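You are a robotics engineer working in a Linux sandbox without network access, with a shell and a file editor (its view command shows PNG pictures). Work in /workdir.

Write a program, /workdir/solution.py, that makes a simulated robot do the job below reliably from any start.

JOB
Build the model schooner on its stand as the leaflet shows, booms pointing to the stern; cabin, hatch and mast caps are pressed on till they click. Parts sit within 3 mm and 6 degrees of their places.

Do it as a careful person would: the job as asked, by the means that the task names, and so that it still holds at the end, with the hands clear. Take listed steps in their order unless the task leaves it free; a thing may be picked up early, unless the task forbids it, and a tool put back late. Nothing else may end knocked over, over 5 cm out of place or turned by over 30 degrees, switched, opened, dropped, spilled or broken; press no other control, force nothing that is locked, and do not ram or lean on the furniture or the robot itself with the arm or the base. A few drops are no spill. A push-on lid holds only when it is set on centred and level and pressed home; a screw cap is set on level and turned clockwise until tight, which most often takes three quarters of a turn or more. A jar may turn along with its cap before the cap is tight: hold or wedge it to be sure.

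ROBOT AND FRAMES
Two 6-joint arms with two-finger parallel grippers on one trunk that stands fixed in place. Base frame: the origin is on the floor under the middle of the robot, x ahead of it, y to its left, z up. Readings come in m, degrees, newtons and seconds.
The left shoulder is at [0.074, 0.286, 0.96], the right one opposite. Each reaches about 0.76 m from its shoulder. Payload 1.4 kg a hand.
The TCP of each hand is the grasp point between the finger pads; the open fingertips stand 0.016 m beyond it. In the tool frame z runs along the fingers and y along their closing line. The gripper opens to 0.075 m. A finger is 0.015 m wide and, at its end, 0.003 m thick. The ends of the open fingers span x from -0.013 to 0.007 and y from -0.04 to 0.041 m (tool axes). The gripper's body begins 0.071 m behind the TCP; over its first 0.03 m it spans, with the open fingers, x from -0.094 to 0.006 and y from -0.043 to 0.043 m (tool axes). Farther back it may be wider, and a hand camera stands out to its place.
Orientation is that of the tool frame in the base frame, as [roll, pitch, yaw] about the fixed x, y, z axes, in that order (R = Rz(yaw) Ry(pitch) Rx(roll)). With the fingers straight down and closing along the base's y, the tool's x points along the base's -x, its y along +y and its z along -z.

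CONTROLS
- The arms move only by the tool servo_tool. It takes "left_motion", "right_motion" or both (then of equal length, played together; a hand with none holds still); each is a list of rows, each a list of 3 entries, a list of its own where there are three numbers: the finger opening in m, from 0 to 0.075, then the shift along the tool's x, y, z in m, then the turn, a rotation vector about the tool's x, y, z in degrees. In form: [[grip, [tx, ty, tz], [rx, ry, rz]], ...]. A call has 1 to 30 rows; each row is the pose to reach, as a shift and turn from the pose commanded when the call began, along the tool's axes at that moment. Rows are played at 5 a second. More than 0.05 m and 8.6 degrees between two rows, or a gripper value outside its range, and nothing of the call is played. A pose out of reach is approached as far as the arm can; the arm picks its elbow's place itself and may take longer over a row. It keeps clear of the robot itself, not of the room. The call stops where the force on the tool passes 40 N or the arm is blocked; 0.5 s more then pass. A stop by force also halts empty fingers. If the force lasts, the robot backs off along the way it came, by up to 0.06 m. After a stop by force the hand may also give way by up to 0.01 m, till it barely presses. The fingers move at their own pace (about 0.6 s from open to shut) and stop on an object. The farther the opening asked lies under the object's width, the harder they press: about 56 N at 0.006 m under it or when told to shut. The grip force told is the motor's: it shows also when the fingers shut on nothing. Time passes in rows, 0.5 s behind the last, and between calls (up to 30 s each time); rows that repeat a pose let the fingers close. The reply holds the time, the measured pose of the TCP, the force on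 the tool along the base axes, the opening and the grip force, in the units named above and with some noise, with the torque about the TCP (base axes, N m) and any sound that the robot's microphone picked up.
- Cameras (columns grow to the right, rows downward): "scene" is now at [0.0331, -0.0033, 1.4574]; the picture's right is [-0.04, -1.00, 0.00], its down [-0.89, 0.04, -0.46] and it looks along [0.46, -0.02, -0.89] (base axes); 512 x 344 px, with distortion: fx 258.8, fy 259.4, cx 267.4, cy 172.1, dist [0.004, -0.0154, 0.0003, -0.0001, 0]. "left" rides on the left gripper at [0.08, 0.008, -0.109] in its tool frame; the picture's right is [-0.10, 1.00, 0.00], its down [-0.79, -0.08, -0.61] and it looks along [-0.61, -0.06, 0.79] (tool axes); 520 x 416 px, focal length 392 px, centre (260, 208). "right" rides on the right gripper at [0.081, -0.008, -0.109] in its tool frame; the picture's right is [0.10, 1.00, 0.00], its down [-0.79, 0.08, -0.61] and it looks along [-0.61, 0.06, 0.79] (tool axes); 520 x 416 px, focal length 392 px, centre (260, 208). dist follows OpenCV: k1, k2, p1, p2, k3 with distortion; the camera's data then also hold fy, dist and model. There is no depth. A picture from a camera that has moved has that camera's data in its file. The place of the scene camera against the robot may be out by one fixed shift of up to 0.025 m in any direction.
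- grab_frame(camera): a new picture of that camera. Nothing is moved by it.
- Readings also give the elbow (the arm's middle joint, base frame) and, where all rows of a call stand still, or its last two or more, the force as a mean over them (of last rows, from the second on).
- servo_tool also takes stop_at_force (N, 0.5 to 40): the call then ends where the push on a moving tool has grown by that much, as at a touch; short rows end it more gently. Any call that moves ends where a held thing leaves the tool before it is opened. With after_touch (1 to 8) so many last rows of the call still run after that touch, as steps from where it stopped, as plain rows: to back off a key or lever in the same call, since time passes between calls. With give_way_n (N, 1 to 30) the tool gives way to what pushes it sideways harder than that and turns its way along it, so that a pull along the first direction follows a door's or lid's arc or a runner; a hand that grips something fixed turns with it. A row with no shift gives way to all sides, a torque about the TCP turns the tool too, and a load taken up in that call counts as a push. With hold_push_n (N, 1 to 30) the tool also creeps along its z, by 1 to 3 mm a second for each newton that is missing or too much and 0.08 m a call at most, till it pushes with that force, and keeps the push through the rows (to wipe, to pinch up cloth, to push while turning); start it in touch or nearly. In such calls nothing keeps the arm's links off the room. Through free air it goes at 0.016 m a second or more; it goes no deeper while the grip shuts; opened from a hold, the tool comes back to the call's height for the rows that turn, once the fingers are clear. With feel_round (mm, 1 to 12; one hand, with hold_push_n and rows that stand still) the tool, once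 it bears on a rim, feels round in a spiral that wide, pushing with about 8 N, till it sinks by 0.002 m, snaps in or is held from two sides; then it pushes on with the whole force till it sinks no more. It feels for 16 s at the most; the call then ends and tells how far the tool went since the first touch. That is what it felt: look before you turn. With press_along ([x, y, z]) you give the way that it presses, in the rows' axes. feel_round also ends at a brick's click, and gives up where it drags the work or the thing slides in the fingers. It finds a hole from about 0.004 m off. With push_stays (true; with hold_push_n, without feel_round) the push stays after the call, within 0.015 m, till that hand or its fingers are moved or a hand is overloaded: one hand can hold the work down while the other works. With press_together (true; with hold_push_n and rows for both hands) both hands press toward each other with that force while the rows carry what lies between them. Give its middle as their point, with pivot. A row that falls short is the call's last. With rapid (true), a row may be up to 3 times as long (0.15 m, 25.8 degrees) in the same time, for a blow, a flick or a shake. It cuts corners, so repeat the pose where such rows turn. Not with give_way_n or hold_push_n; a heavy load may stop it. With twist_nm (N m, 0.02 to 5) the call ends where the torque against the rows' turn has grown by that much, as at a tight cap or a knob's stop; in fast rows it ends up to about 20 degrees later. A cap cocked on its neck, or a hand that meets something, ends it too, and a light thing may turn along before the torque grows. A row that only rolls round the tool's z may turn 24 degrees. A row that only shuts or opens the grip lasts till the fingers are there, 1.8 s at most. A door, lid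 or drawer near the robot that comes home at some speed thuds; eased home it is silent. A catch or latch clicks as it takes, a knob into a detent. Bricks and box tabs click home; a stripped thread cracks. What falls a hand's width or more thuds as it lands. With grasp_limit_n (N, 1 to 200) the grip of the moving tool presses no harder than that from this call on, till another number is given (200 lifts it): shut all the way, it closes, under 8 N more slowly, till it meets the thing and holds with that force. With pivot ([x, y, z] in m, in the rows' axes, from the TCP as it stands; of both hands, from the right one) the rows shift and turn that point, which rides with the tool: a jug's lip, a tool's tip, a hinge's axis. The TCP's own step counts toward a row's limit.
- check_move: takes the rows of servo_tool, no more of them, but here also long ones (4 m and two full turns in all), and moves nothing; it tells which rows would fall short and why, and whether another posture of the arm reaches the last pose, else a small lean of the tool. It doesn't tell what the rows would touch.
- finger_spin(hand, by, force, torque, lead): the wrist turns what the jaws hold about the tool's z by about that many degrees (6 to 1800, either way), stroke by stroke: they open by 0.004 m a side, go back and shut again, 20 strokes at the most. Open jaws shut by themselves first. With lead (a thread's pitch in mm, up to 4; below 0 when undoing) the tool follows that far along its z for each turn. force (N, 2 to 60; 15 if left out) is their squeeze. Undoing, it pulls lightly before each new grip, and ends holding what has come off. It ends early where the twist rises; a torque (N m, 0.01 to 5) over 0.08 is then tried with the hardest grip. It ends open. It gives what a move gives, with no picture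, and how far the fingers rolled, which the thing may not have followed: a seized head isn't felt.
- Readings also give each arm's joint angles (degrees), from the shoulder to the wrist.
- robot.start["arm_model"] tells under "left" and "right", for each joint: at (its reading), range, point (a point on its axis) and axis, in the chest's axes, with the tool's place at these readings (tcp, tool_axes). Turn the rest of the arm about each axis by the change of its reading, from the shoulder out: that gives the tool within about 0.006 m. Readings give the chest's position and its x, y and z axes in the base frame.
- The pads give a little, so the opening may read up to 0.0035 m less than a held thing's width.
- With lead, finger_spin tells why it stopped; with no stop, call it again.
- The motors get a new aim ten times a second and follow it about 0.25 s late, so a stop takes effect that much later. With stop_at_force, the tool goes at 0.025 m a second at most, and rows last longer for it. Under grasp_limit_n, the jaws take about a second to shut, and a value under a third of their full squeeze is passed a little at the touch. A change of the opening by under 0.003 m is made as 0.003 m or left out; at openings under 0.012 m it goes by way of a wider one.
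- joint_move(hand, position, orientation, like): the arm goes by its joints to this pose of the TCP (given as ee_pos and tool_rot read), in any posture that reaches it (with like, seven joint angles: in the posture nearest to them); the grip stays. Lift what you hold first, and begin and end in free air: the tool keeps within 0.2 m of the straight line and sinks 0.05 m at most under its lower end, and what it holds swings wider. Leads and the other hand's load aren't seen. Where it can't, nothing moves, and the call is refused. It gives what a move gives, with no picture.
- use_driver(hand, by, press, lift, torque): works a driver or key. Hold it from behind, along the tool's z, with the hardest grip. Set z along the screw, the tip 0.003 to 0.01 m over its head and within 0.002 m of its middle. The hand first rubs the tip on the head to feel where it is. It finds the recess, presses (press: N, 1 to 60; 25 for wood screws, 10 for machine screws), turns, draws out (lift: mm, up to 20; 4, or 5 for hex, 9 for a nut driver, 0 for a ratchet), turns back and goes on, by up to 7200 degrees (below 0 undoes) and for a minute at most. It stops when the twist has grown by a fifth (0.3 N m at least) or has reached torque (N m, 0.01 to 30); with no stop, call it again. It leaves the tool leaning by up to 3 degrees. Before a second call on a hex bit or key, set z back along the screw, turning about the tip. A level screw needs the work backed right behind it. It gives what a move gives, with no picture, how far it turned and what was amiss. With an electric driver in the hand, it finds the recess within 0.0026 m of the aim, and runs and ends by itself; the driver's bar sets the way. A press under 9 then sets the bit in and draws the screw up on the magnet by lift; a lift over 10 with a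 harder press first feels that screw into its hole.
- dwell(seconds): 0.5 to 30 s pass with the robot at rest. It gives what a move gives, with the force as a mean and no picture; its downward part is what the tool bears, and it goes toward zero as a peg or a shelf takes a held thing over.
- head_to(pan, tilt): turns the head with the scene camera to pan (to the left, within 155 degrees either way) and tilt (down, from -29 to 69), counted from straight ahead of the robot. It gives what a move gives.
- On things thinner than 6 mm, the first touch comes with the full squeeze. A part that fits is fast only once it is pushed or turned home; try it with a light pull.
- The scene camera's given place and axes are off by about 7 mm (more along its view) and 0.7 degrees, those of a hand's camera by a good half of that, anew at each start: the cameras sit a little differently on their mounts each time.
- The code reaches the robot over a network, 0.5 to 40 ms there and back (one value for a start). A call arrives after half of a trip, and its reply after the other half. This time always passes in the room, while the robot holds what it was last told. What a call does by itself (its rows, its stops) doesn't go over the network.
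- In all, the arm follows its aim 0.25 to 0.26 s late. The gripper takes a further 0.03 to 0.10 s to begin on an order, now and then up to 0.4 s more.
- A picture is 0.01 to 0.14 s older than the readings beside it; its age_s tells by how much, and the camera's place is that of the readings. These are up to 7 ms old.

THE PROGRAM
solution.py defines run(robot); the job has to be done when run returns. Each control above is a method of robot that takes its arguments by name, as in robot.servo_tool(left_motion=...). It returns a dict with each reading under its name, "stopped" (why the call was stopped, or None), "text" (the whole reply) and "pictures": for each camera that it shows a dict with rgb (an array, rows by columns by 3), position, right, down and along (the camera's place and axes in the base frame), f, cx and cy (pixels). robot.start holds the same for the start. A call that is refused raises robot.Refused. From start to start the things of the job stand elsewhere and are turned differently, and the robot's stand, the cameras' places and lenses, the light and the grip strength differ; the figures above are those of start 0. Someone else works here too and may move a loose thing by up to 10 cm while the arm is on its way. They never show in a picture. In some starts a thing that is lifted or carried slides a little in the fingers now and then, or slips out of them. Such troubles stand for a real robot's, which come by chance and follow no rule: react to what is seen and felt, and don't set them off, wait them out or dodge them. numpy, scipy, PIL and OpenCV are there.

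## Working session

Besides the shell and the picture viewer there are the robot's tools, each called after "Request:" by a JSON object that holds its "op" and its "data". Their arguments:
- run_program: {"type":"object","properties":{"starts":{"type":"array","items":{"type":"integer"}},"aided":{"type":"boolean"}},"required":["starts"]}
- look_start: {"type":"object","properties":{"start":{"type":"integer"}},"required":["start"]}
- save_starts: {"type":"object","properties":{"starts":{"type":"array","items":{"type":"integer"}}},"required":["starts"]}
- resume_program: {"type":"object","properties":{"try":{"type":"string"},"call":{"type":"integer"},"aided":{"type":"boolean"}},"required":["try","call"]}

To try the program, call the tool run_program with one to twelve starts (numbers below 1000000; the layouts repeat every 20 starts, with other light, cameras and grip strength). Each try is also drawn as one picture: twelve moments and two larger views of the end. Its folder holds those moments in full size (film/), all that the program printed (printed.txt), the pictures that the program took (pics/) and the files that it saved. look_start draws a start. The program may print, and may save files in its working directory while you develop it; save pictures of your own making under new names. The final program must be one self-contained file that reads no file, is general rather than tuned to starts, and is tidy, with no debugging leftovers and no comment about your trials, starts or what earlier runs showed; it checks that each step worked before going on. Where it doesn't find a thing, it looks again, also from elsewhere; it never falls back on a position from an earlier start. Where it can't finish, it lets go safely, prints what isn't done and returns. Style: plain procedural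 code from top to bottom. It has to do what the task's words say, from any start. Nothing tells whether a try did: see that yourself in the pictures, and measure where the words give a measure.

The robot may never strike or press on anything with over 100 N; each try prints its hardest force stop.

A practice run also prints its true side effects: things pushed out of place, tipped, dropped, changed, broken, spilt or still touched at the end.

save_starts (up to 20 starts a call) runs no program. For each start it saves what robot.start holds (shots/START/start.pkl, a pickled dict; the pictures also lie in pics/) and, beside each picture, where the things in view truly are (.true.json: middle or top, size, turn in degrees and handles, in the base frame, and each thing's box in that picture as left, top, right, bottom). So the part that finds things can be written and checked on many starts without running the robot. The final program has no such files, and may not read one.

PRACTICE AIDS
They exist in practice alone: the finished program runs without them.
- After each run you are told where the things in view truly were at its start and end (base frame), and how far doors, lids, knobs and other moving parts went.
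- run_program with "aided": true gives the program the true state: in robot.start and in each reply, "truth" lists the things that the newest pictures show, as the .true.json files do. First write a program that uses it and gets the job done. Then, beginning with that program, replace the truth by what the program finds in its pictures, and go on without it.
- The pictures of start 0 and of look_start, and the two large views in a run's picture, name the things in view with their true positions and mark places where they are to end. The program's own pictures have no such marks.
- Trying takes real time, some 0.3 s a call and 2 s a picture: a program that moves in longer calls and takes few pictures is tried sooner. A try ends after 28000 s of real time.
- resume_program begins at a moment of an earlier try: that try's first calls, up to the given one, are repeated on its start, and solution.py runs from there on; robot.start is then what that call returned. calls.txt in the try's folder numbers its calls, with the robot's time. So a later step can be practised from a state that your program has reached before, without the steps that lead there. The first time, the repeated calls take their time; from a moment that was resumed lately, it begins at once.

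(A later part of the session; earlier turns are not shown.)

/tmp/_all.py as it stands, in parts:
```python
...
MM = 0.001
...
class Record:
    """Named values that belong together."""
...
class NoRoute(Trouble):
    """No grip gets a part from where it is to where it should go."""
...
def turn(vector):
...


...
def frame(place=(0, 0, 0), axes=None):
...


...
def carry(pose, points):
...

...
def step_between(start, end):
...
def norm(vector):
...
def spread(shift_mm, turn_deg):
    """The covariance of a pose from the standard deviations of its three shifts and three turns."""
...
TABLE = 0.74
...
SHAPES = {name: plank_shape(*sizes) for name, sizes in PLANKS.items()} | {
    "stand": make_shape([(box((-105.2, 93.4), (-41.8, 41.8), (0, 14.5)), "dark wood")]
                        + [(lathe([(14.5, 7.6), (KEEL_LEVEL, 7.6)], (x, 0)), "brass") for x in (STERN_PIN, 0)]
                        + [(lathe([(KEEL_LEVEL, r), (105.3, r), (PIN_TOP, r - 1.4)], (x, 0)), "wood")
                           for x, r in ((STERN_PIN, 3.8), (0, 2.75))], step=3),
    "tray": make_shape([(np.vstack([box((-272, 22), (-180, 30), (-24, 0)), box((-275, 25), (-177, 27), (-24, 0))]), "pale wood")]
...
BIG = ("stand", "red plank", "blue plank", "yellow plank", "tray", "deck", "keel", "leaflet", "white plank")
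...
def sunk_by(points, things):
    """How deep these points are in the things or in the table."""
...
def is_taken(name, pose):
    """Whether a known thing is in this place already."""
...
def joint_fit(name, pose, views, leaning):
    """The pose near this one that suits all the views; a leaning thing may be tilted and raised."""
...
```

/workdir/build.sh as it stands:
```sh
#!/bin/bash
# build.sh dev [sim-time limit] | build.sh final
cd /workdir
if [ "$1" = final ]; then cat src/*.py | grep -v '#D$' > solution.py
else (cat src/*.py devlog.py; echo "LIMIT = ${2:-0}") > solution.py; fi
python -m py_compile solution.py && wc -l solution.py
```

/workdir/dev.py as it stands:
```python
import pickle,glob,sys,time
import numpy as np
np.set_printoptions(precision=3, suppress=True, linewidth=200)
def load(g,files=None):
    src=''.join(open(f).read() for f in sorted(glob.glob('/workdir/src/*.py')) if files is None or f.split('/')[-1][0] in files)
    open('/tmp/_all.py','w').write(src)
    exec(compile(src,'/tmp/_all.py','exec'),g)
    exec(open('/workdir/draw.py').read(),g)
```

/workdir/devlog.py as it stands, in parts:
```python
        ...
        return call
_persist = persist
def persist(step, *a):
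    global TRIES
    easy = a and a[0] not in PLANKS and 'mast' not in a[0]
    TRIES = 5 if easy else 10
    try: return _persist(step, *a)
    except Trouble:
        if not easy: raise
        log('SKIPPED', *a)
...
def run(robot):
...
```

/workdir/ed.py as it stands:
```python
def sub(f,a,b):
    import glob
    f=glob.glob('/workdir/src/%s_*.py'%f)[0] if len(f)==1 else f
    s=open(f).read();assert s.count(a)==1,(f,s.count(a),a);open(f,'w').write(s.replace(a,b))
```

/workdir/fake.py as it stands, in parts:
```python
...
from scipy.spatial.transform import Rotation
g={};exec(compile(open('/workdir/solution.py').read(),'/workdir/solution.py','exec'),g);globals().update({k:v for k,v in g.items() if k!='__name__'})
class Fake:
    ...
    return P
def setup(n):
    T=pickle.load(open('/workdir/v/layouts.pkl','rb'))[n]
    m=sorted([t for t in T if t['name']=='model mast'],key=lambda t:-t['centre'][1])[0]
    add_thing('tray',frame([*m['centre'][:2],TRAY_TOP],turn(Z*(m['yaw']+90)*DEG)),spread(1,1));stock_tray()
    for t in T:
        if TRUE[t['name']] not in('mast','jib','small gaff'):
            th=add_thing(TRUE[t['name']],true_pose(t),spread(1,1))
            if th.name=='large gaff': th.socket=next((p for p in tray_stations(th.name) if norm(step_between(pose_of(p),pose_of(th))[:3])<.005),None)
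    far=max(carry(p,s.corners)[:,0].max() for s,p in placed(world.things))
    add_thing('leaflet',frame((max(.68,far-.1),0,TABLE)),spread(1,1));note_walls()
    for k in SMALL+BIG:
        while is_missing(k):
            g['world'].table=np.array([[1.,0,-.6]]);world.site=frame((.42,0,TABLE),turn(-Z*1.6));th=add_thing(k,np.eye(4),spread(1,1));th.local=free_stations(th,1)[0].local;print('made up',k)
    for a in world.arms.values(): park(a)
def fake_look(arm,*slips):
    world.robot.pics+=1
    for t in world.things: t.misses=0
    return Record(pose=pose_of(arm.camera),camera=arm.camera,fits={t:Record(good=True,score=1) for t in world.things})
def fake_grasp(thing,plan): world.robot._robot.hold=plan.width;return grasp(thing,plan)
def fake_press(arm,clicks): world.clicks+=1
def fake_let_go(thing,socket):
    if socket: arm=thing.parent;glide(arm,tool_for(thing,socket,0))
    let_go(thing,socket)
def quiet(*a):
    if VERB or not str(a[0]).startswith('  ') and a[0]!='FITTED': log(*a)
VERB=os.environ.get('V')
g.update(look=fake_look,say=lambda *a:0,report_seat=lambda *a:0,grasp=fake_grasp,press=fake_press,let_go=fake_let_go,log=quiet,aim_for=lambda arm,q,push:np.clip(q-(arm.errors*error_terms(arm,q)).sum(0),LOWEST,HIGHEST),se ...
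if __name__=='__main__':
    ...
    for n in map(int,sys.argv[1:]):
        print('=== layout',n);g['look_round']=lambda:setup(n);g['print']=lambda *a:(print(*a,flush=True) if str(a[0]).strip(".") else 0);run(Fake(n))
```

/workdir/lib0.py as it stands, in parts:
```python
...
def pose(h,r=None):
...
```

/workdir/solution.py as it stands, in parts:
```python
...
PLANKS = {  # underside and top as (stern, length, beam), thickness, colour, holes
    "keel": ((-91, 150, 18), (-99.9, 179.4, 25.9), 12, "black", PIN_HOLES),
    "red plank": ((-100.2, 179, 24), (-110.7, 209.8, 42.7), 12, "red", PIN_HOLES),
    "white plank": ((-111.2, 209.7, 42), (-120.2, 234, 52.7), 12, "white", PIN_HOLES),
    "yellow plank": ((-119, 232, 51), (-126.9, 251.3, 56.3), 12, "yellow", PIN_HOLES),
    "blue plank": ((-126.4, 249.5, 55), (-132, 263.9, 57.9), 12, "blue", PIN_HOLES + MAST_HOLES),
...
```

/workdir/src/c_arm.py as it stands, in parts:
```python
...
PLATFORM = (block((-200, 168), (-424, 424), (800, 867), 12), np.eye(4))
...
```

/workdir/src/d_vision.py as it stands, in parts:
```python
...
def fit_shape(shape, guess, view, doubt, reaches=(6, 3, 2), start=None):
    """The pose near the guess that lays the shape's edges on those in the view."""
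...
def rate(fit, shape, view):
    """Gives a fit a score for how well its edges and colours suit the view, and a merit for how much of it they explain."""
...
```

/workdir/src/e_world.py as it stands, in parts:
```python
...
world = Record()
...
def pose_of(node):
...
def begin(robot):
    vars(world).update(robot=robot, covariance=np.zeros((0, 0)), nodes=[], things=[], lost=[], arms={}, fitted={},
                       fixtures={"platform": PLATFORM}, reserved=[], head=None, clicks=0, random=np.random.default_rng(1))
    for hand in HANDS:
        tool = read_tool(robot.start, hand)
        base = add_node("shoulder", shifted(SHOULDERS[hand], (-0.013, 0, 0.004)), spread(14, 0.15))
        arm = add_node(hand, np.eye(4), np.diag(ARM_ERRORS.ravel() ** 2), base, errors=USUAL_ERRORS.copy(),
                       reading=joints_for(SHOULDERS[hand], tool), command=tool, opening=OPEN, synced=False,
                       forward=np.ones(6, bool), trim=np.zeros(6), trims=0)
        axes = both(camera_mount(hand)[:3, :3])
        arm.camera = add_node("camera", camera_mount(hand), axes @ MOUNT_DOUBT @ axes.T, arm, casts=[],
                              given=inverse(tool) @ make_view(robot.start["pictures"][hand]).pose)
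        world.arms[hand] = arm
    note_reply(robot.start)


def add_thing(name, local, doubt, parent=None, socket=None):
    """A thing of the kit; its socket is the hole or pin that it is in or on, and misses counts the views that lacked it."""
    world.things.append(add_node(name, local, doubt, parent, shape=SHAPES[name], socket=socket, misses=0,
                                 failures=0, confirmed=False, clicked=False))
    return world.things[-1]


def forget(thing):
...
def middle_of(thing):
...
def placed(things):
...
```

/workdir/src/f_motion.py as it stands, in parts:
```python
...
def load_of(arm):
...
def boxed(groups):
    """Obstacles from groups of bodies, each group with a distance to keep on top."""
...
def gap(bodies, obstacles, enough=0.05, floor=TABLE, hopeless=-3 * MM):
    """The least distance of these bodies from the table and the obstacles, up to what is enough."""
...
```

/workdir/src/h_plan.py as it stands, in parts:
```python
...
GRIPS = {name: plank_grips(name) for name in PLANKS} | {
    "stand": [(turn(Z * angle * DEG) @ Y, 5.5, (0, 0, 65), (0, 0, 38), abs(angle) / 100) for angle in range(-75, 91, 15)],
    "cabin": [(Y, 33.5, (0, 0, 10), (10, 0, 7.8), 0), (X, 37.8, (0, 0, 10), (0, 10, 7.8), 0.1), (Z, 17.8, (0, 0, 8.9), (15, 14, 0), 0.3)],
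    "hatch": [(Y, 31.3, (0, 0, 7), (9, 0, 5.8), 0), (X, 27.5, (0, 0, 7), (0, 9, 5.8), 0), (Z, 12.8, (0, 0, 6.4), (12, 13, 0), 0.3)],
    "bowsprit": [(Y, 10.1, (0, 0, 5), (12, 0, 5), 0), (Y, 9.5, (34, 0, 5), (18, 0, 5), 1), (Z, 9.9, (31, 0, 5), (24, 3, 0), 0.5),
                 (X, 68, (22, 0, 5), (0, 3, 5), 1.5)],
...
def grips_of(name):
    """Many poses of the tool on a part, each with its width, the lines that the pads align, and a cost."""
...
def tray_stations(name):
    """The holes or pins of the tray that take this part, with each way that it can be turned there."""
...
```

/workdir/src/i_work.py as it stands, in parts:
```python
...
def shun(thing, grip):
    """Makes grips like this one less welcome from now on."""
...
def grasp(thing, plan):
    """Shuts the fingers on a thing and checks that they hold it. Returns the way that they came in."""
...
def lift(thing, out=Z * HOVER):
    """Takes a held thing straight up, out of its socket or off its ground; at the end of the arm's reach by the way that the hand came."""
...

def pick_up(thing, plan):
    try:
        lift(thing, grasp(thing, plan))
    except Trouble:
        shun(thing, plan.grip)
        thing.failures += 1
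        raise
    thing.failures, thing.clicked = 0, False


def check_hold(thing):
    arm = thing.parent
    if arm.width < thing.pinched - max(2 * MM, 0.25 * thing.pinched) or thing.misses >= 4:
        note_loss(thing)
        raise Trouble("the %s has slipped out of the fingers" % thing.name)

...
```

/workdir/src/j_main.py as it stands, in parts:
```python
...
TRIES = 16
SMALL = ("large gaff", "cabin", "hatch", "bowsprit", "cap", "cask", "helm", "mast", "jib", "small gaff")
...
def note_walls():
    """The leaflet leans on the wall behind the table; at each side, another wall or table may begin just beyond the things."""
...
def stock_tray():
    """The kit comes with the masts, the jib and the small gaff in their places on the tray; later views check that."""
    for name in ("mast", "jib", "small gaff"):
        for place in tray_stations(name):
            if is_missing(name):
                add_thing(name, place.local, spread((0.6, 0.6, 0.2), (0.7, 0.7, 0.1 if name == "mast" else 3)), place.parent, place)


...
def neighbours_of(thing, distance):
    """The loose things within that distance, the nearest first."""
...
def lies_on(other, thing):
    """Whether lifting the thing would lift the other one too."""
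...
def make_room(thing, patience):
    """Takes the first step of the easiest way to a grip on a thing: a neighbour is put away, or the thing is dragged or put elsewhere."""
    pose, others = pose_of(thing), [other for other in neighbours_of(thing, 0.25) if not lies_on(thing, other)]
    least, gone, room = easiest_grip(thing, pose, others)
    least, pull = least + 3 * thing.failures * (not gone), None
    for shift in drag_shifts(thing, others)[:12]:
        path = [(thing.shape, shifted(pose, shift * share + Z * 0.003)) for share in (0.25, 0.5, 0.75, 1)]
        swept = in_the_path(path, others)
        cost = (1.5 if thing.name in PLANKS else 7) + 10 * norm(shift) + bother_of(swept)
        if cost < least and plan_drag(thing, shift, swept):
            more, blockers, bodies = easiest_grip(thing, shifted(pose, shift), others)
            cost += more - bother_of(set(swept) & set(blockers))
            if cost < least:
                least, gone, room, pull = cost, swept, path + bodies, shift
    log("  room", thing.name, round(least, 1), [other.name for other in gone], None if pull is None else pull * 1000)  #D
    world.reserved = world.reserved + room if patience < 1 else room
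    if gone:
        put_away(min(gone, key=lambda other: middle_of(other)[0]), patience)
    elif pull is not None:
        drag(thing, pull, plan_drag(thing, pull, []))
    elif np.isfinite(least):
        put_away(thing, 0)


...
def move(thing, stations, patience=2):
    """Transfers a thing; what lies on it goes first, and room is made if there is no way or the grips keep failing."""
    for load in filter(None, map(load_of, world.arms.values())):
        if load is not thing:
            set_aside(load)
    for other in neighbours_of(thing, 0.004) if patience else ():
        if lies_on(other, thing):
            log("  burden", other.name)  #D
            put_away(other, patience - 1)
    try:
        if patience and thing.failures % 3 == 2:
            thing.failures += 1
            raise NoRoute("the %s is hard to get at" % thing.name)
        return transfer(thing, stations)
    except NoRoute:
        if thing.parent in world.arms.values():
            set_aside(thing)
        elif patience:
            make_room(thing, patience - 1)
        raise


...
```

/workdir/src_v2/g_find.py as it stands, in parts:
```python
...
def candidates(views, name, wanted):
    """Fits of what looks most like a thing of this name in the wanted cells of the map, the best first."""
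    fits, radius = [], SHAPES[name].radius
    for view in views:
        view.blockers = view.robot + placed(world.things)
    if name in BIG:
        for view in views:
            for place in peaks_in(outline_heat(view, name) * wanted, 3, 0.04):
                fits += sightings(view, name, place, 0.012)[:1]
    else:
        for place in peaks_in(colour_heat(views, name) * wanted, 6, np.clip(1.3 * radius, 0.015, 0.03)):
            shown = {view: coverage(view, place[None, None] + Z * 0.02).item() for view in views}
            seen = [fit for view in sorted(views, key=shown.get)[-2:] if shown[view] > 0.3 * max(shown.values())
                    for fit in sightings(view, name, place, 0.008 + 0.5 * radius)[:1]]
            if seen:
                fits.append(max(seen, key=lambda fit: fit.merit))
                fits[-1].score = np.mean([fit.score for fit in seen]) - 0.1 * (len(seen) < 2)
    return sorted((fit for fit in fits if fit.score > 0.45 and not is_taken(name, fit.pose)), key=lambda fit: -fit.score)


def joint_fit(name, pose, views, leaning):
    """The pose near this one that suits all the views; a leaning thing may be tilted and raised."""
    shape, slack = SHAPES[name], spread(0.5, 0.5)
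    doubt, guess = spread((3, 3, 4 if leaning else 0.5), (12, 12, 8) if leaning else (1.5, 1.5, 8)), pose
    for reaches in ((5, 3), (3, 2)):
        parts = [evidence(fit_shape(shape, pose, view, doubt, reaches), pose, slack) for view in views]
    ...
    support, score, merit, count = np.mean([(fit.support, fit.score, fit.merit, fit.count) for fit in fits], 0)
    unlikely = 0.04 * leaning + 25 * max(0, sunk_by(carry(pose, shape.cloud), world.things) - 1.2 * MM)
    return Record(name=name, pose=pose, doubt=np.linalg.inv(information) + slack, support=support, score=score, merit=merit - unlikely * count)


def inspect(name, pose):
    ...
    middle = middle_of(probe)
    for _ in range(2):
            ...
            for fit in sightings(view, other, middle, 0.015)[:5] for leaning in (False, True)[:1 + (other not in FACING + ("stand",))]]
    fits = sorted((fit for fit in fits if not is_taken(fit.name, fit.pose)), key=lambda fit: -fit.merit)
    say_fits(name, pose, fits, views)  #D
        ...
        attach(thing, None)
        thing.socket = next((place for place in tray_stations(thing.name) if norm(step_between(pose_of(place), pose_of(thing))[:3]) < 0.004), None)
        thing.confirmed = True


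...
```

```bash
cd /workdir && cat > e3.py <<'E'
from ed import sub
sub('e','failures=0, confirmed=False','confirmed=False')
sub('e','head=None, clicks=0,','head=None, clicks=0, failures=0,')
sub('i','''def pick_up(thing, plan):
    try:
        lift(thing, grasp(thing, plan))
    except Trouble:
        shun(thing, plan.grip)
        thing.failures += 1
        raise
    thing.failures, thing.clicked = 0, False
''','''def pick_up(thing, plan):
    """Grips and lifts a thing. After failures in a row, it is looked at anew, and then given more room."""
    try:
        lift(thing, grasp(thing, plan))
    except Trouble as trouble:
        shun(thing, plan.grip)
        world.failures += 1
        if thing in world.things and not load_of(plan.arm):
            if world.failures % 3 == 0:
                raise NoRoute(trouble) from trouble
            if world.failures % 3 == 2 and thing.name not in BIG and not thing.socket:
                forget(thing)
        raise
    world.failures, thing.clicked = 0, False
''')
sub('j','''        if patience and thing.failures % 3 == 2:
            thing.failures += 1
            raise NoRoute("the %s is hard to get at" % thing.name)
''','')
sub('j','3 * thing.failures * (not gone)','2 * world.failures * (not gone)')
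sub('g','''    return sorted((fit for fit in fits if fit.score > 0.45''','''    for place in tray_stations(name):
        seen = [rate(fit_shape(shape, pose_of(place), view, spread(1.5, 2), (3, 2, 2)), shape, view) for view in views]
        fits += sorted((fit for fit in seen if fit.count > 20 and fit.score > 0.7), key=lambda fit: fit.score)[-1:]
    return sorted((fit for fit in fits if fit.score > 0.45''')
sub('g','''    fits, radius = [], SHAPES[name].radius
''','''    fits, shape, radius = [], SHAPES[name], SHAPES[name].radius
''')
sub('g','''    fits = sorted((fit for fit in fits if not is_taken(fit.name''','''    fits += [joint_fit(name, pose, views, False)] if views and socket_at(name, pose) else []
    fits = sorted((fit for fit in fits if not is_taken(fit.name''')
sub('g','''        thing.socket = next((place for place in tray_stations(thing.name) if norm(step_between(pose_of(place), pose_of(thing))[:3]) < 0.004), None)
        thing.confirmed = True
''','''        thing.socket, thing.confirmed = socket_at(thing.name, pose_of(thing)), True


def socket_at(name, pose):
    return next((place for place in tray_stations(name) if norm(pose_of(place)[:3, 3] - pose[:3, 3]) < 0.004 and pose[2, 2] > 0.95), None)
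''')
sub('g','''25 * max(0, sunk_by(carry(pose, shape.cloud), world.things) - 1.2 * MM)''','''25 * max(0, sunk_by(carry(pose, shape.cloud), world.things) - 1.2 * MM) * (not socket_at(name, pose))''')
s=open('devlog.py').read()
s=s.replace('''    TRIES = 5 if easy else 10
''','''    TRIES = 10 if easy else 14
    if a and SAVE: save_state('state_%s_%d.pkl' % (a[0].replace(' ', '_'), len(world.robot.log) - 1))
''').replace('''_persist = persist
''','''SAVE = True
class _Pickler(_pickle.Pickler):
    def persistent_id(self, o):
        return 'Record' if o is Record else 'robot' if o is world.robot else 'PLATFORM' if o is PLATFORM else next((k for k, v in SHAPES.items() if v is o), None)
def save_state(name):
    try: _Pickler(open(name, 'wb')).dump(vars(world))
    except Exception as e: print('no state', e)
_persist = persist
''')
open('devlog.py','w').write(s)
s=open('fake.py').read()
s=s.replace('''def setup(n):
''','''def setup(n):
    import glob
    seed,n=divmod(n,20);f=glob.glob('/workdir/runs/015_start%d/world.pkl'%(140+n))+[f for f in sorted(glob.glob('/workdir/runs/*/world.pkl')) if int(f.split('start')[-1].split('/')[0])%20==n and f.split('/')[-2]>'016']
    world.random=np.random.default_rng(seed+1)
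    if not f or n==9 and len(f)==1: setup0(n)
    else:
        W=pickle.load(open(f[-1],'rb'))
        for k,p,so in sorted(W['things'],key=lambda t:t[0]!='tray'):
            if k not in('mast','jib','small gaff'): th=add_thing(k,p,spread(1,1));th.socket=socket_at(k,p)
        stock_tray();note_walls();fill()
    if seed:
        r=np.random.default_rng(seed*100+n);S=frame(r.uniform(-.015,.015,3)*(1,1,0))
        for t in world.things:
            if t.parent is None: t.local=S@t.local
        for t in world.things:
            if t.parent is None and t.name not in('tray','leaflet') and carry(t.local,t.shape.corners)[:,2].min()<TABLE+.004 and not any(lies_on(o,t) for o in neighbours_of(t,.004)):
                for _ in range(20):
                    c=middle_of(t);P=frame(c+r.uniform(-.03,.03,3)*(1,1,0),turn(Z*r.uniform(-1,1)*(.3 if t.name in BIG else 3.1)))@frame(-c)@t.local
                    if gap([(t.shape,P)],boxed([(placed(o for o in world.things if o is not t),0)]),floor=0)>.006 and carry(P,t.shape.corners)[:,0].min()>.2: t.local=P;break
        note_walls()
def setup0(n):
''').replace('''note_walls()
    for k in SMALL+BIG:''','''note_walls();fill()
def fill():
    for k in SMALL+BIG:''').replace("Record(good=True,score=1)","Record(good=True,score=1,count=50)").replace("g.update(look=","g.update(SAVE=False,look=").replace("run(Fake(n))","run(Fake(n%20))").replace("startswith('  ') and a[0]!='FITTED'","startswith('  ') and a[0]!='FITTED' or a[0]=='  room'")
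open('fake.py','w').write(s)
E
python e3.py; export OMP_NUM_THREADS=1 OPENBLAS_NUM_THREADS=1; ./build.sh dev 0; python - <<'E'
import dev;dev.load(globals());from dev import *
g={};exec(''.join(open(f).read() for f in sorted(glob.glob('src_v2/*.py'))),g)
for n in GRIPS: a,b=grips_of(n),g['grips_of'](n);print(n,len(a.costs),(a.costs<1).sum(),(a.costs<3).sum(),'|',len(b.costs),(b.costs<1).sum(),(b.costs<3).sum())
E
cat > dry.sh <<'E'
#!/bin/bash
# dry.sh N.. : dry runs, two at a time -> v/dry/N.txt
export OMP_NUM_THREADS=1 OPENBLAS_NUM_THREADS=1; mkdir -p /workdir/v/dry; cd /workdir
printf "%s\n" "$@" | xargs -P2 -I{} sh -c 'timeout 1500 python fake.py {} > v/dry/{}.txt 2>&1'
E
chmod +x dry.sh; timeout 550 ./dry.sh 1 2; cut -c1-130 v/dry/1.txt | grep -v TROUBLE
```

```text
2875 solution.py
keel 8390 1274 5322 | 8510 1278 5328
red plank 7991 1122 4784 | 8151 1120 4935
white plank 7652 1059 4444 | 7960 1060 4647
yellow plank 7565 1020 4249 | 7821 1019 4406
blue plank 7513 1003 4100 | 7769 1000 4272
deck 7393 1005 4051 | 7734 1006 4268
stand 4733 1872 4578 | 7803 2735 7623
cabin 9786 6634 9786 | 9786 6634 9786
hatch 9743 6742 9743 | 9743 6742 9743
bowsprit 9996 2344 9261 | 10021 2416 9300
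cask 1788 1410 1788 | 1788 1410 1788
helm 4782 2324 4763 | 4911 2563 4911
mast 1394 753 1393 | 1423 782 1423
jib 4502 2195 4423 | 4953 2538 4815
small gaff 5727 1991 5399 | 6335 2170 6050
large gaff 5341 1630 4978 | 5876 1774 5588
cap 1791 1412 1791 | 1791 1412 1791
=== layout 1
   8 site [478.6 -65.2] -82 3.8
   8 stand right legs 1 value 6.9 width 5.5 tilt 24 to [478.6 -65.2 740. ]
  37 cabin right legs 1 value 3.4 width 33.5 tilt 2 to [ 344.2 -452.1  764. ]
  65 keel right legs 1 value 3.6 width 26.1 tilt 23 to [478.7 -65.1 767. ]
 115 red plank right legs 1 value 3.9 width 42.9 tilt 25 to [478.7 -65.1 779. ]
 164   room white plank 4.8 ['yellow plank'] [-100.    0.    0.]
 164 yellow plank left legs 1 value 4.3 width 56.2 tilt 14 to [ 308. -131.  740.]
Trouble: there is no way to move the white plank
 192   room white plank 2.8 [] [-100.    0.    0.]
Trouble: there is no way to move the white plank
 220 white plank left legs 2 value 9.5 width 52.7 tilt 22 to [ 385.5 -130.9  740. ]
 247 white plank right legs 1 value 3.6 width 52.7 tilt 35 to [478.7 -65.1 791. ]
 301 yellow plank right legs 1 value 3.9 width 56.2 tilt 25 to [478.7 -65.1 803. ]
 355 blue plank left legs 1 value 4.1 width 58.4 tilt 39 to [478.7 -65.1 815. ]
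 396 deck right legs 1 value 4.5 width 59.0 tilt 22 to [478.7 -65.1 827. ]
 437 cabin right legs 1 value 4.2 width 37.8 tilt 17 to [468.6   6.2 837. ]
 483 hatch right legs 1 value 5.7 width 31.3 tilt 45 to [478.7 -65.1 837. ]
 535 helm right legs 2 value 10.0 width 10.8 tilt 19 to [ 283.  -113.6  748.4]
 568 helm right legs 1 value 6.0 width 10.8 tilt 42 to [462.7  48.3 837. ]
 609 bowsprit right legs 1 value 4.9 width 10.1 tilt 9 to [ 494.3 -176.   837. ]
 655 cask right legs 1 value 3.7 width 13.7 tilt 25 to [ 499.8 -128.8  837. ]
 697   room cask 7.7 [] [15. 26.  0.]
Trouble: there is no way to move the cask
 726 cask right legs 2 value 8.1 width 13.7 tilt 3 to [ 275.7 -189.1  747.5]
 751 cask right legs 1 value 4.6 width 13.7 tilt 13 to [ 476.  -132.1  837. ]
 793 mast right legs 1 value 3.2 width 7.5 tilt 22 to [473.7 -29.4 837. ]
 844 mast right legs 1 value 3.2 width 7.5 tilt 22 to [ 484.3 -104.7  837. ]
 889 large gaff right legs 1 value 4.8 width 13.7 tilt 34 to [473.7 -29.4 863.3]
 945 small gaff right legs 1 value 3.3 width 13.7 tilt 39 to [ 484.3 -104.7  863.3]
 999 jib right legs 2 value 8.5 width 10.8 tilt 33 to [ 353.  -358.1  764.3]
1046 jib right legs 1 value 3.5 width 10.8 tilt 28 to [ 491.4 -155.2  837. ]
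1099 cap right legs 1 value 4.8 width 14.6 tilt 29 to [473.7 -29.4 955. ]
1141 cap right legs 1 value 4.8 width 14.6 tilt 29 to [ 484.3 -104.7  955. ]
The schooner is built.
END clock 1200.400000000108 pics 274 calls 495 real 157 cpu 156 fitted 19
```

```bash
cd /workdir && python - <<'E'
from ed import sub
sub('j','(1.5 if thing.name in PLANKS else 7)','(1.5 if thing.name in PLANKS else 14)')
E
cut -c1-130 v/dry/2.txt | grep -v TROUBLE | tail -32; ./build.sh dev 0; cp solution.py dry_solution.py; sed -i "s#open('/workdir/solution.py').read(),'/workdir/solution.py'#open('/workdir/dry_solution.py').read(),'/workdir/dry_solution.py'#" fake.py; ./build.sh dev 3000; df -h /workdir | tail -1
```

```text
=== layout 2
   8 site [485.3  18.4] -88 4.8
   8 cask right legs 1 value 4.9 width 13.7 tilt 1 to [ 408.7 -317.5  764.1]
  51 stand left legs 1 value 3.2 width 5.5 tilt 39 to [485.3  18.4 740. ]
  77 keel left legs 1 value 3.8 width 26.1 tilt 23 to [485.3  18.4 767. ]
 119 red plank right legs 2 value 8.2 width 42.9 tilt 14 to [363.8 -31.9 740. ]
 153 red plank left legs 1 value 3.8 width 42.9 tilt 23 to [485.3  18.4 779. ]
 201 white plank left legs 1 value 5.4 width 52.7 tilt 44 to [485.3  18.4 791. ]
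 243 yellow plank left legs 1 value 4.1 width 56.2 tilt 23 to [485.3  18.4 803. ]
 287 blue plank left legs 1 value 4.1 width 58.4 tilt 24 to [485.3  18.3 815. ]
 329 deck left legs 1 value 5.0 width 59.0 tilt 24 to [485.3  18.3 827. ]
 377 cabin right legs 1 value 5.1 width 33.5 tilt 43 to [483.4  90.3 837. ]
 424 hatch right legs 1 value 6.1 width 27.5 tilt 3 to [485.3  18.3 837. ]
 479   room helm 8.1 [] [15. 26.  0.]
Trouble: there is no way to move the helm
 517 helm right legs 2 value 10.6 width 10.8 tilt 15 to [482.2 132.8 837. ]
 555 helm left legs 1 value 4.0 width 14.0 tilt 15 to [482.2 132.8 837. ]
 595 bowsprit left legs 1 value 5.9 width 10.1 tilt 40 to [488.3 -93.6 837. ]
 643 cask right legs 1 value 3.6 width 13.7 tilt 22 to [499.1 -47.3 837. ]
 685 cask right legs 1 value 3.6 width 13.7 tilt 13 to [475.1 -47.9 837. ]
 728 mast right legs 1 value 3.2 width 7.5 tilt 36 to [484.4  54.3 837. ]
 775 mast right legs 1 value 3.2 width 7.5 tilt 22 to [486.4 -21.6 837. ]
 821 large gaff right legs 1 value 5.5 width 13.7 tilt 47 to [484.4  54.3 863.3]
 875 small gaff right legs 1 value 3.3 width 13.7 tilt 39 to [486.4 -21.6 863.3]
 927 jib right legs 2 value 9.2 width 2.2 tilt 2 to [ 412.2 -272.7  764. ]
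 971 jib right legs 1 value 3.6 width 10.8 tilt 46 to [487.7 -72.6 837. ]
1014 cap right legs 1 value 5.2 width 14.6 tilt 37 to [484.4  54.3 955. ]
1053 cap right legs 1 value 4.9 width 14.6 tilt 32 to [486.4 -21.6 955. ]
The schooner is built.
END clock 1121.500000000094 pics 272 calls 462 real 130 cpu 130 fitted 19
2875 solution.py
2875 solution.py
/dev/vda        252G  2.5G   79G   4% /
```

```bash
cd /workdir && nohup ./dry.sh $(seq 0 39) > /dev/null 2>&1 &
```

```text
(no output)
```

Request:
{"op": "run_program", "data": {"starts": [160,161,162,164,165,166,170,171,173,175,176,178], "aided": true}}

```text
start 160: the program ran to its end; ended at 3001 s after 1338 calls; force stops 0; side effects: none; picture: runs/016_start160/film.png
truly, at the start (base frame, m): model stand middle [0.482, -0.066, 0.794], turned -91.0 degrees; black keel middle [0.247, -0.13, 0.746], turned -78.0 degrees; red hull plank middle [0.345, 0.01, 0.746], turned -89.0 degrees; white hull plank middle [0.637, 0.304, 0.746], turned -163.0 degrees; yellow hull plank middle [0.419, 0.242, 0.746], turned -84.0 degrees; blue hull plank middle [0.307, 0.347, 0.746], turned -88.0 degrees; model deck middle [0.214, 0.223, 0.745], turned -86.0 degrees; model helm middle [0.562, -0.001, 0.747], turned -89.0 degrees; model cask middle [0.434, -0.204, 0.753], turned 142.0 degrees; model cask middle [0.28, -0.099, 0.753], turned -119.0 degrees; model bowsprit middle [0.332, -0.491, 0.745], turned 22.0 degrees; jib sail middle [0.555, -0.411, 0.815], turned -84.0 degrees; model mast middle [0.54, -0.276, 0.817], turned -84.0 degrees; model mast middle [0.546, -0.331, 0.817], turned -84.0 degrees; large gaff sail middle [0.456, -0.308, 0.817], turned -85.0 degrees; small gaff sail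 middle [0.49, -0.414, 0.813], turned -84.0 degrees
truly, at the end (base frame, m): model stand middle [0.435, -0.03, 0.794], turned -85.0 degrees; white hull plank middle [0.435, -0.031, 0.798], turned -85.0 degrees; yellow hull plank middle [0.435, -0.033, 0.81], turned -85.0 degrees; blue hull plank middle [0.436, -0.035, 0.822], turned -85.0 degrees; model deck middle [0.435, -0.035, 0.833], turned -85.0 degrees; model helm middle [0.425, 0.081, 0.844], turned -83.0 degrees; model cask middle [0.43, -0.102, 0.842], turned 91.0 degrees; model bowsprit middle [0.457, 0.379, 0.745], turned -82.0 degrees; jib sail middle [0.444, -0.136, 0.889], turned -86.0 degrees; model mast middle [0.427, -0.002, 0.892], turned -70.0 degrees; model mast middle [0.434, -0.07, 0.892], turned -40.0 degrees; large gaff sail middle [0.384, -0.014, 0.915], turned 16.0 degrees; small gaff sail middle [0.41, -0.053, 0.912], turned -34.0 degrees; model cabin middle [0.429, 0.036, 0.848], turned -86.0 degrees; cargo hatch middle [0.435, -0.036, 0.845], turned 94.0 degrees; mast cap middle [0.428, -0.065, 0.965], turned -120.0 degrees
 8.8 of 9.9 moved [-1.4  0.2 -2.3]
2971   #445 lifted bowspr 0.84/1.11/63 s2 n1 err [11 -3  0]
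2975   #446 over bowspr 0.77/1.09/63 s0 n1 err [10 -2  0]
2979   put [ 0.7 -0.3 -0.   0.   0.1 -0.1]
2983   #447 put down bowspr 0.81/1.16/127 s1 n1 err [11 -3  0]
Trouble: there is no way to move the bowsprit
2983 TROUBLE 
2983   room bowsprit 1.5 [] None
2983 bowsprit left legs 1 value 8.1 width 9.9 tilt 4 to [352.7 279.7 745.7]
LIMIT
END clock 3001.1 pics 447 calls 1339 real 6133 cpu 885 fitted 15
............................................................................................................................................................................................................................................................................................................................................................................................................................................................................................................................................................................................................................................................................................................................................................................................................................................................................................................................................................................................................................................................................................................................................................................................................................................................................................................................................................................................................................................................................................................................................................................................................................................................................................................................................................................................................................................................................................................................................................................................................................................................................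....

start 161: the program ran to its end; ended at 412 s after 96 calls; force stops 0; side effects: none; picture: runs/016_start161/film.png
truly, at the start (base frame, m): model stand middle [0.546, -0.09, 0.794], turned 80.0 degrees; black keel middle [0.296, -0.14, 0.746], turned 74.0 degrees; red hull plank middle [0.409, -0.214, 0.746], turned -96.0 degrees; white hull plank middle [0.66, 0.26, 0.746], turned -107.0 degrees; yellow hull plank middle [0.536, 0.208, 0.746], turned -86.0 degrees; blue hull plank middle [0.406, 0.2, 0.746], turned -93.0 degrees; model deck middle [0.301, 0.192, 0.745], turned -90.0 degrees; model helm middle [0.332, -0.299, 0.747], turned 44.0 degrees; model cask middle [0.285, -0.314, 0.747], turned 133.0 degrees; model cask middle [0.614, -0.35, 0.753], turned 40.0 degrees; model bowsprit middle [0.44, -0.599, 0.746], turned -114.0 degrees; jib sail middle [0.55, -0.496, 0.815], turned -92.0 degrees; model mast middle [0.555, -0.361, 0.817], turned -92.0 degrees; model mast middle [0.553, -0.416, 0.817], turned -92.0 degrees; large gaff sail middle [0.464, -0.384, 0.817], turned -116.0 degrees; small gaff sail middle [0.486, -0.491, 0.813], turned -92.0 degrees
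truly, at the end (base frame, m): model stand middle [0.546, -0.09, 0.794], turned 80.0 degrees; black keel middle [0.296, -0.14, 0.746], turned 74.0 degrees; red hull plank middle [0.409, -0.214, 0.746], turned -96.0 degrees; white hull plank middle [0.66, 0.26, 0.746], turned -107.0 degrees; yellow hull plank middle [0.536, 0.208, 0.746], turned -86.0 degrees; blue hull plank middle [0.406, 0.2, 0.746], turned -93.0 degrees; model deck middle [0.301, 0.192, 0.745], turned -90.0 degrees; model helm middle [0.332, -0.299, 0.747], turned 44.0 degrees; model cask middle [0.285, -0.314, 0.747], turned 133.0 degrees; model cask middle [0.614, -0.35, 0.753], turned 40.0 degrees; model bowsprit middle [0.44, -0.599, 0.746], turned -114.0 degrees; jib sail middle [0.55, -0.496, 0.815], turned -92.0 degrees; model mast middle [0.555, -0.361, 0.817], turned -92.0 degrees; model mast middle [0.553, -0.416, 0.817], turned -92.0 degrees; large gaff sail middle [0.464, -0.384, 0.817], turned -116.0 degrees; small gaff sail middle [0.486, -0.491, 0.813], turned -92.0 degrees
 
 370   room blue plank 0.3 [] None
Trouble: there is no way to move the blue plank
 370 TROUBLE 
 370   room blue plank 0.3 [] None
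Trouble: there is no way to move the blue plank
 370 TROUBLE 
Giving up: a step has failed again and again
Not done: keel, red plank, white plank, yellow plank, blue plank, deck, cabin, hatch, helm, bowsprit, port cask, starboard cask, main mast, foremast, large gaff, small gaff, jib, main cap, fore cap
END clock 412.2 pics 43 calls 97 real 1651 cpu 303 fitted 0
................................................................................................................................................................................................................................................................................................................................................................................................................................................................................................................................................................................................................................................................................................................................................................................................................................................................................................................................................................................................................................................................................................................................................................................................................................................................................................................................................................................................................................................................................................................................................................................................................................................................................................................................................................................................................................................................................................................................................................................................................................................................................

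start 162: the program ran to its end; ended at 3003 s after 1397 calls; force stops 0; side effects: ms mast1 is still touched; picture: runs/016_start162/film.png
truly, at the start (base frame, m): model stand middle [0.55, -0.032, 0.794], turned -76.0 degrees; black keel middle [0.318, -0.044, 0.746], turned -93.0 degrees; red hull plank middle [0.391, -0.06, 0.746], turned 78.0 degrees; white hull plank middle [0.743, 0.316, 0.746], turned -23.0 degrees; yellow hull plank middle [0.557, 0.314, 0.746], turned -94.0 degrees; blue hull plank middle [0.451, 0.319, 0.746], turned -93.0 degrees; model deck middle [0.335, 0.34, 0.745], turned -93.0 degrees; model helm middle [0.607, -0.261, 0.747], turned -97.0 degrees; model cask middle [0.454, 0.001, 0.753], turned -50.0 degrees; model bowsprit middle [0.478, -0.212, 0.746], turned -50.0 degrees; jib sail middle [0.555, -0.416, 0.815], turned -94.0 degrees; model mast middle [0.564, -0.281, 0.817], turned -94.0 degrees; large gaff sail middle [0.53, -0.324, 0.817], turned -95.0 degrees; small gaff sail middle [0.491, -0.408, 0.813], turned -94.0 degrees; model cabin middle [0.332, -0.348, 0.773], turned 94.0 degrees; cargo hatch middle [0.277, -0.459, 0.756], turned 174.0 degrees
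truly, at the end (base frame, m): model stand middle [0.497, 0.004, 0.794], turned -86.0 degrees; black keel middle [0.497, 0.009, 0.774], turned -86.0 degrees; white hull plank middle [0.497, 0.002, 0.798], turned -86.0 degrees; yellow hull plank middle [0.497, 0.001, 0.81], turned -86.0 degrees; blue hull plank middle [0.497, -0.001, 0.822], turned -86.0 degrees; model deck middle [0.497, -0.002, 0.833], turned -86.0 degrees; model cask middle [0.513, -0.067, 0.842], turned -114.0 degrees; model cask middle [0.489, -0.068, 0.842], turned -83.0 degrees; model bowsprit middle [0.506, -0.136, 0.838], turned -86.0 degrees; jib sail middle [0.555, -0.416, 0.815], turned -94.0 degrees; model mast middle [0.494, 0.034, 0.891], turned -64.0 degrees; model mast middle [0.5, -0.041, 0.921], turned -41.0 degrees; large gaff sail middle [0.53, -0.324, 0.817], turned -95.0 degrees; model cabin middle [0.493, 0.07, 0.848], turned -86.0 degrees; cargo hatch middle [0.497, -0.002, 0.845], turned -86.0 degrees; leaflet middle [0.704, -0.191, 0.774], turned -43.0 degrees
right legs 1 value 3.2 width 7.5 tilt 22 to [496.  -39.1 837.7]
2975   hard way 0.005 5
2980   #577 hover mast 0.78/1.04/60 s0 n5 err [ 4 -2  0]
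2982   #578 hover mast 0.76/0.97/60 s0 n5 err [ 4 -2  0]
2986   grip miss [-0.2 -1.  -0. ]
2988   width 6.8 of 7.5 moved [0.3 0.5 0.2]
2990   #579 lifted mast 0.71/0.64/35 s1 n5 err [ 5 -1  0]
2998   #580 over mast 0.73/0.87/88 s2 deck 0.74/0.97/112 s2 n11 bad yellow err [ 3 -1 -1]
LIMIT
END clock 3002.7 pics 580 calls 1398 real 4894 cpu 646 fitted 12
................................................................................................................................................................................................................................................................................................................................................................................................................................................................................................................................................................................................................................................................................................................................................................................................................................................................................................................................................................................................................................................................................................................................................................................................................................................................................................................................................................................................................................................................................................................................................................................................................................................................................................................................................................................................................................................................................................................................................................................................................................................................................

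start 164: the program ran to its end; ended at 2602 s after 1205 calls; force stops 0; side effects: ms jib is still touched; picture: runs/016_start164/film.png
truly, at the start (base frame, m): model stand middle [0.605, -0.065, 0.794], turned 25.0 degrees; black keel middle [0.325, -0.075, 0.746], turned -89.0 degrees; red hull plank middle [0.387, -0.054, 0.746], turned -85.0 degrees; white hull plank middle [0.632, 0.312, 0.746], turned 108.0 degrees; yellow hull plank middle [0.523, 0.256, 0.746], turned -89.0 degrees; blue hull plank middle [0.445, 0.246, 0.746], turned -88.0 degrees; model deck middle [0.358, 0.236, 0.745], turned -93.0 degrees; model helm middle [0.716, -0.365, 0.747], turned 52.0 degrees; model cask middle [0.554, -0.24, 0.753], turned -37.0 degrees; model cask middle [0.472, -0.086, 0.753], turned -130.0 degrees; model bowsprit middle [0.395, -0.254, 0.746], turned -2.0 degrees; model mast middle [0.611, -0.29, 0.817], turned -89.0 degrees; large gaff sail middle [0.53, -0.318, 0.817], turned -84.0 degrees; small gaff sail middle [0.548, -0.424, 0.813], turned -89.0 degrees; model cabin middle [0.482, -0.264, 0.773], turned -91.0 degrees; cargo hatch middle [0.483, -0.462, 0.77], turned 170.0 degrees
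truly, at the end (base frame, m): model stand middle [0.5, -0.023, 0.794], turned -92.0 degrees; black keel middle [0.5, -0.018, 0.774], turned -92.0 degrees; red hull plank middle [0.5, -0.022, 0.786], turned -92.0 degrees; white hull plank middle [0.5, -0.025, 0.798], turned -92.0 degrees; yellow hull plank middle [0.5, -0.027, 0.81], turned -92.0 degrees; blue hull plank middle [0.5, -0.028, 0.822], turned -92.0 degrees; model deck middle [0.499, -0.029, 0.833], turned -92.0 degrees; model helm middle [0.716, -0.365, 0.747], turned 52.0 degrees; model cask middle [0.509, -0.095, 0.841], turned -35.0 degrees; model cask middle [0.485, -0.094, 0.841], turned 97.0 degrees; model bowsprit middle [0.492, -0.163, 0.837], turned -97.0 degrees; jib sail middle [0.501, -0.138, 0.908], turned -96.0 degrees; model mast middle [0.496, 0.001, 0.892], turned -77.0 degrees; model mast middle [0.493, -0.072, 0.891], turned -77.0 degrees; large gaff sail middle [0.456, -0.019, 0.914], turned 26.0 degrees; small gaff sail middle [0.464, -0.079, 0.912], turned 12.0 degrees
uble: there is no place to put the jib down
2602 TROUBLE 
Trouble: there is no place to put the jib down
2602 TROUBLE 
Trouble: there is no place to put the jib down
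2602 TROUBLE 
Trouble: there is no place to put the jib down
2602 TROUBLE 
Trouble: there is no place to put the jib down
2602 TROUBLE 
Trouble: there is no place to put the jib down
2602 TROUBLE 
The hands couldn't be cleared.
Not done: helm, jib, main cap, fore cap
END clock 2602.4 pics 438 calls 1206 real 7075 cpu 864 fitted 15
................................................................................................................................................................................................................................................................................................................................................................................................................................................................................................................................................................................................................................................................................................................................................................................................................................................................................................................................................................................................................................................................................................................................................................................................................................................................................................................................................................................................................................................................................................................................................................................................................................................................................................................................................................................................................................................................................................................................................................................................................................................................................

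start 165: the program ran to its end; ended at 2891 s after 1451 calls; force stops 0; side effects: none; picture: runs/016_start165/film.png
truly, at the start (base frame, m): model stand middle [0.558, -0.005, 0.794], turned 131.0 degrees; black keel middle [0.302, 0.045, 0.746], turned 84.0 degrees; red hull plank middle [0.386, 0.027, 0.746], turned -96.0 degrees; white hull plank middle [0.649, 0.315, 0.746], turned -72.0 degrees; yellow hull plank middle [0.517, 0.28, 0.746], turned -90.0 degrees; blue hull plank middle [0.431, 0.284, 0.746], turned -93.0 degrees; model deck middle [0.341, 0.313, 0.745], turned -90.0 degrees; model helm middle [0.596, -0.176, 0.747], turned 23.0 degrees; model cask middle [0.558, -0.163, 0.753], turned 170.0 degrees; model cask middle [0.664, -0.299, 0.753], turned -86.0 degrees; model bowsprit middle [0.418, -0.192, 0.746], turned 137.0 degrees; jib sail middle [0.547, -0.435, 0.815], turned -93.0 degrees; model mast middle [0.554, -0.3, 0.817], turned -93.0 degrees; model mast middle [0.551, -0.355, 0.817], turned -93.0 degrees; large gaff sail middle [0.519, -0.368, 0.817], turned -95.0 degrees; small gaff sail middle [0.483, -0.429, 0.813], turned -93.0 degrees
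truly, at the end (base frame, m): model stand middle [0.506, 0.009, 0.794], turned -99.0 degrees; black keel middle [0.507, 0.014, 0.774], turned -99.0 degrees; red hull plank middle [0.506, 0.01, 0.786], turned -99.0 degrees; white hull plank middle [0.505, 0.007, 0.798], turned -99.0 degrees; yellow hull plank middle [0.505, 0.005, 0.81], turned -99.0 degrees; blue hull plank middle [0.505, 0.004, 0.822], turned -100.0 degrees; model deck middle [0.504, 0.004, 0.833], turned -99.0 degrees; model helm middle [0.524, 0.119, 0.845], turned -99.0 degrees; model cask middle [0.482, -0.059, 0.842], turned -57.0 degrees; model bowsprit middle [0.481, -0.128, 0.838], turned -103.0 degrees; jib sail middle [0.487, -0.096, 0.889], turned -100.0 degrees; model mast middle [0.505, 0.036, 0.892], turned -55.0 degrees; model mast middle [0.503, -0.033, 0.892], turned -55.0 degrees; large gaff sail middle [0.462, 0.027, 0.915], turned 12.0 degrees; small gaff sail middle [0.527, -0.017, 0.912], turned -147.0 degrees; model cabin middle [0.516, 0.074, 0.848], turned -99.0 degrees
   3.4] true [10.8 -5.3  1.7] yaw 2 tilt 7
2871   #481 check jib 0.58/0.87/211 s12 deck 0.81/1.08/85 s2 n17 err [10 -3 -1]
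2884   slipped stand 0.6 0.88 [14.3 -7.   0.   0.   0.  -1.1]
2884   slipped jib 0.83 0.89 [ 0.  -0.   0.1 -0.5  0.8  2.9]
2884   #482 check jib 0.62/0.89/224 s1 deck 0.60/0.85/29 s4 n11 err [-3  5 -1]
2884   seat jib [-0.2  2.   0.7 -0.6  0.1  1.1] true [-3.1  7.7  0.2] yaw 0 tilt 0
Not done: large gaff, jib
END clock 2890.9 pics 482 calls 1452 real 6220 cpu 695 fitted 17
................................................................................................................................................................................................................................................................................................................................................................................................................................................................................................................................................................................................................................................................................................................................................................................................................................................................................................................................................................................................................................................................................................................................................................................................................................................................................................................................................................................................................................................................................................................................................................................................................................................................................................................................................................................................................................................................................................................................................................................................................................................................................

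start 166: the program ran to its end; ended at 745 s after 237 calls; force stops 0; side effects: none; picture: runs/016_start166/film.png
truly, at the start (base frame, m): model stand middle [0.575, -0.094, 0.794], turned 49.0 degrees; black keel middle [0.355, -0.18, 0.746], turned 2.0 degrees; red hull plank middle [0.415, 0.054, 0.746], turned -112.0 degrees; white hull plank middle [0.673, 0.235, 0.746], turned 81.0 degrees; yellow hull plank middle [0.537, 0.334, 0.746], turned -87.0 degrees; blue hull plank middle [0.442, 0.361, 0.746], turned -98.0 degrees; model deck middle [0.348, 0.387, 0.745], turned -92.0 degrees; model helm middle [0.429, 0.033, 0.759], turned 120.0 degrees; model cask middle [0.585, -0.411, 0.753], turned 22.0 degrees; model cask middle [0.444, -0.097, 0.753], turned 55.0 degrees; model bowsprit middle [0.359, -0.463, 0.746], turned 132.0 degrees; jib sail middle [0.527, -0.392, 0.815], turned -96.0 degrees; model mast middle [0.541, -0.257, 0.817], turned -96.0 degrees; model mast middle [0.535, -0.312, 0.817], turned -96.0 degrees; large gaff sail middle [0.474, -0.278, 0.817], turned -96.0 degrees; small gaff sail middle [0.463, -0.382, 0.813], turned -96.0 degrees
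truly, at the end (base frame, m): model stand middle [0.575, -0.094, 0.794], turned 49.0 degrees; black keel middle [0.355, -0.18, 0.746], turned 2.0 degrees; red hull plank middle [0.556, 0.118, 0.746], turned -42.0 degrees; white hull plank middle [0.673, 0.235, 0.746], turned 81.0 degrees; yellow hull plank middle [0.537, 0.334, 0.746], turned -87.0 degrees; blue hull plank middle [0.442, 0.361, 0.746], turned -98.0 degrees; model deck middle [0.348, 0.387, 0.745], turned -92.0 degrees; model helm middle [0.286, -0.368, 0.772], turned 152.0 degrees; model cask middle [0.444, -0.097, 0.753], turned 55.0 degrees; model bowsprit middle [0.359, -0.463, 0.746], turned 132.0 degrees; jib sail middle [0.527, -0.392, 0.815], turned -96.0 degrees; model mast middle [0.541, -0.257, 0.817], turned -96.0 degrees; model mast middle [0.535, -0.312, 0.817], turned -96.0 degrees; large gaff sail middle [0.474, -0.278, 0.817], turned -96.0 degrees; small gaff sail middle [0.463, -0.382, 0.813], turned -96.0 degrees; model cabin middle [0.428, -0.196, 0.768], turned -128.0 degrees
 stand
 711 TROUBLE 
 711   room stand 0.1 [] None
Trouble: there is no way to move the stand
 711 TROUBLE 
 711   room stand 0.1 [] None
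Trouble: there is no way to move the stand
 711 TROUBLE 
Giving up: a step has failed again and again
Not done: keel, red plank, white plank, yellow plank, blue plank, deck, cabin, hatch, helm, bowsprit, port cask, starboard cask, main mast, foremast, large gaff, small gaff, jib, main cap, fore cap
END clock 744.8 pics 97 calls 238 real 1885 cpu 320 fitted 0
................................................................................................................................................................................................................................................................................................................................................................................................................................................................................................................................................................................................................................................................................................................................................................................................................................................................................................................................................................................................................................................................................................................................................................................................................................................................................................................................................................................................................................................................................................................................................................................................................................................................................................................................................................................................................................................................................................................................................................................................................................................................................

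start 170: the program ran to its end; ended at 424 s after 122 calls; force stops 0; side effects: none; picture: runs/016_start170/film.png
truly, at the start (base frame, m): model stand middle [0.562, -0.021, 0.794], turned -134.0 degrees; black keel middle [0.331, -0.076, 0.746], turned -175.0 degrees; red hull plank middle [0.544, -0.182, 0.746], turned 179.0 degrees; white hull plank middle [0.62, 0.297, 0.746], turned 100.0 degrees; yellow hull plank middle [0.505, 0.268, 0.746], turned -96.0 degrees; blue hull plank middle [0.408, 0.297, 0.746], turned -98.0 degrees; model deck middle [0.303, 0.279, 0.745], turned -100.0 degrees; model helm middle [0.412, -0.087, 0.747], turned -146.0 degrees; model cask middle [0.345, -0.281, 0.753], turned -174.0 degrees; model bowsprit middle [0.546, -0.218, 0.745], turned -4.0 degrees; jib sail middle [0.514, -0.468, 0.815], turned -94.0 degrees; model mast middle [0.523, -0.333, 0.817], turned -94.0 degrees; model mast middle [0.519, -0.388, 0.817], turned -94.0 degrees; large gaff sail middle [0.48, -0.349, 0.817], turned -93.0 degrees; small gaff sail middle [0.449, -0.461, 0.813], turned -94.0 degrees; model cabin middle [0.275, -0.355, 0.773], turned 101.0 degrees
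truly, at the end (base frame, m): model stand middle [0.562, -0.021, 0.794], turned -134.0 degrees; black keel middle [0.331, -0.076, 0.746], turned -175.0 degrees; red hull plank middle [0.544, -0.182, 0.746], turned 179.0 degrees; white hull plank middle [0.62, 0.297, 0.746], turned 100.0 degrees; yellow hull plank middle [0.505, 0.268, 0.746], turned -96.0 degrees; blue hull plank middle [0.408, 0.297, 0.746], turned -98.0 degrees; model deck middle [0.303, 0.279, 0.745], turned -100.0 degrees; model helm middle [0.412, -0.087, 0.747], turned -146.0 degrees; model cask middle [0.345, -0.281, 0.753], turned -174.0 degrees; model bowsprit middle [0.546, -0.218, 0.745], turned -4.0 degrees; jib sail middle [0.514, -0.468, 0.815], turned -94.0 degrees; model mast middle [0.523, -0.333, 0.817], turned -94.0 degrees; model mast middle [0.519, -0.388, 0.817], turned -94.0 degrees; large gaff sail middle [0.48, -0.349, 0.817], turned -93.0 degrees; small gaff sail middle [0.449, -0.461, 0.813], turned -94.0 degrees; model cabin middle [0.275, -0.355, 0.773], turned 101.0 degrees
e the helm
 384 TROUBLE 
 384   room helm inf [] None
Trouble: there is no way to move the helm
 384 TROUBLE 
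 384   room helm inf [] None
Trouble: there is no way to move the helm
 384 TROUBLE 
Giving up: a step has failed again and again
Not done: keel, red plank, white plank, yellow plank, blue plank, deck, cabin, hatch, helm, bowsprit, port cask, starboard cask, main mast, foremast, large gaff, small gaff, jib, main cap, fore cap
END clock 424.4 pics 53 calls 123 real 1519 cpu 264 fitted 0
................................................................................................................................................................................................................................................................................................................................................................................................................................................................................................................................................................................................................................................................................................................................................................................................................................................................................................................................................................................................................................................................................................................................................................................................................................................................................................................................................................................................................................................................................................................................................................................................................................................................................................................................................................................................................................................................................................................................................................................................................................................................................

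start 171: the program ran to its end; ended at 3002 s after 1315 calls; force stops 0; side effects: ms jib is still touched; picture: runs/016_start171/film.png
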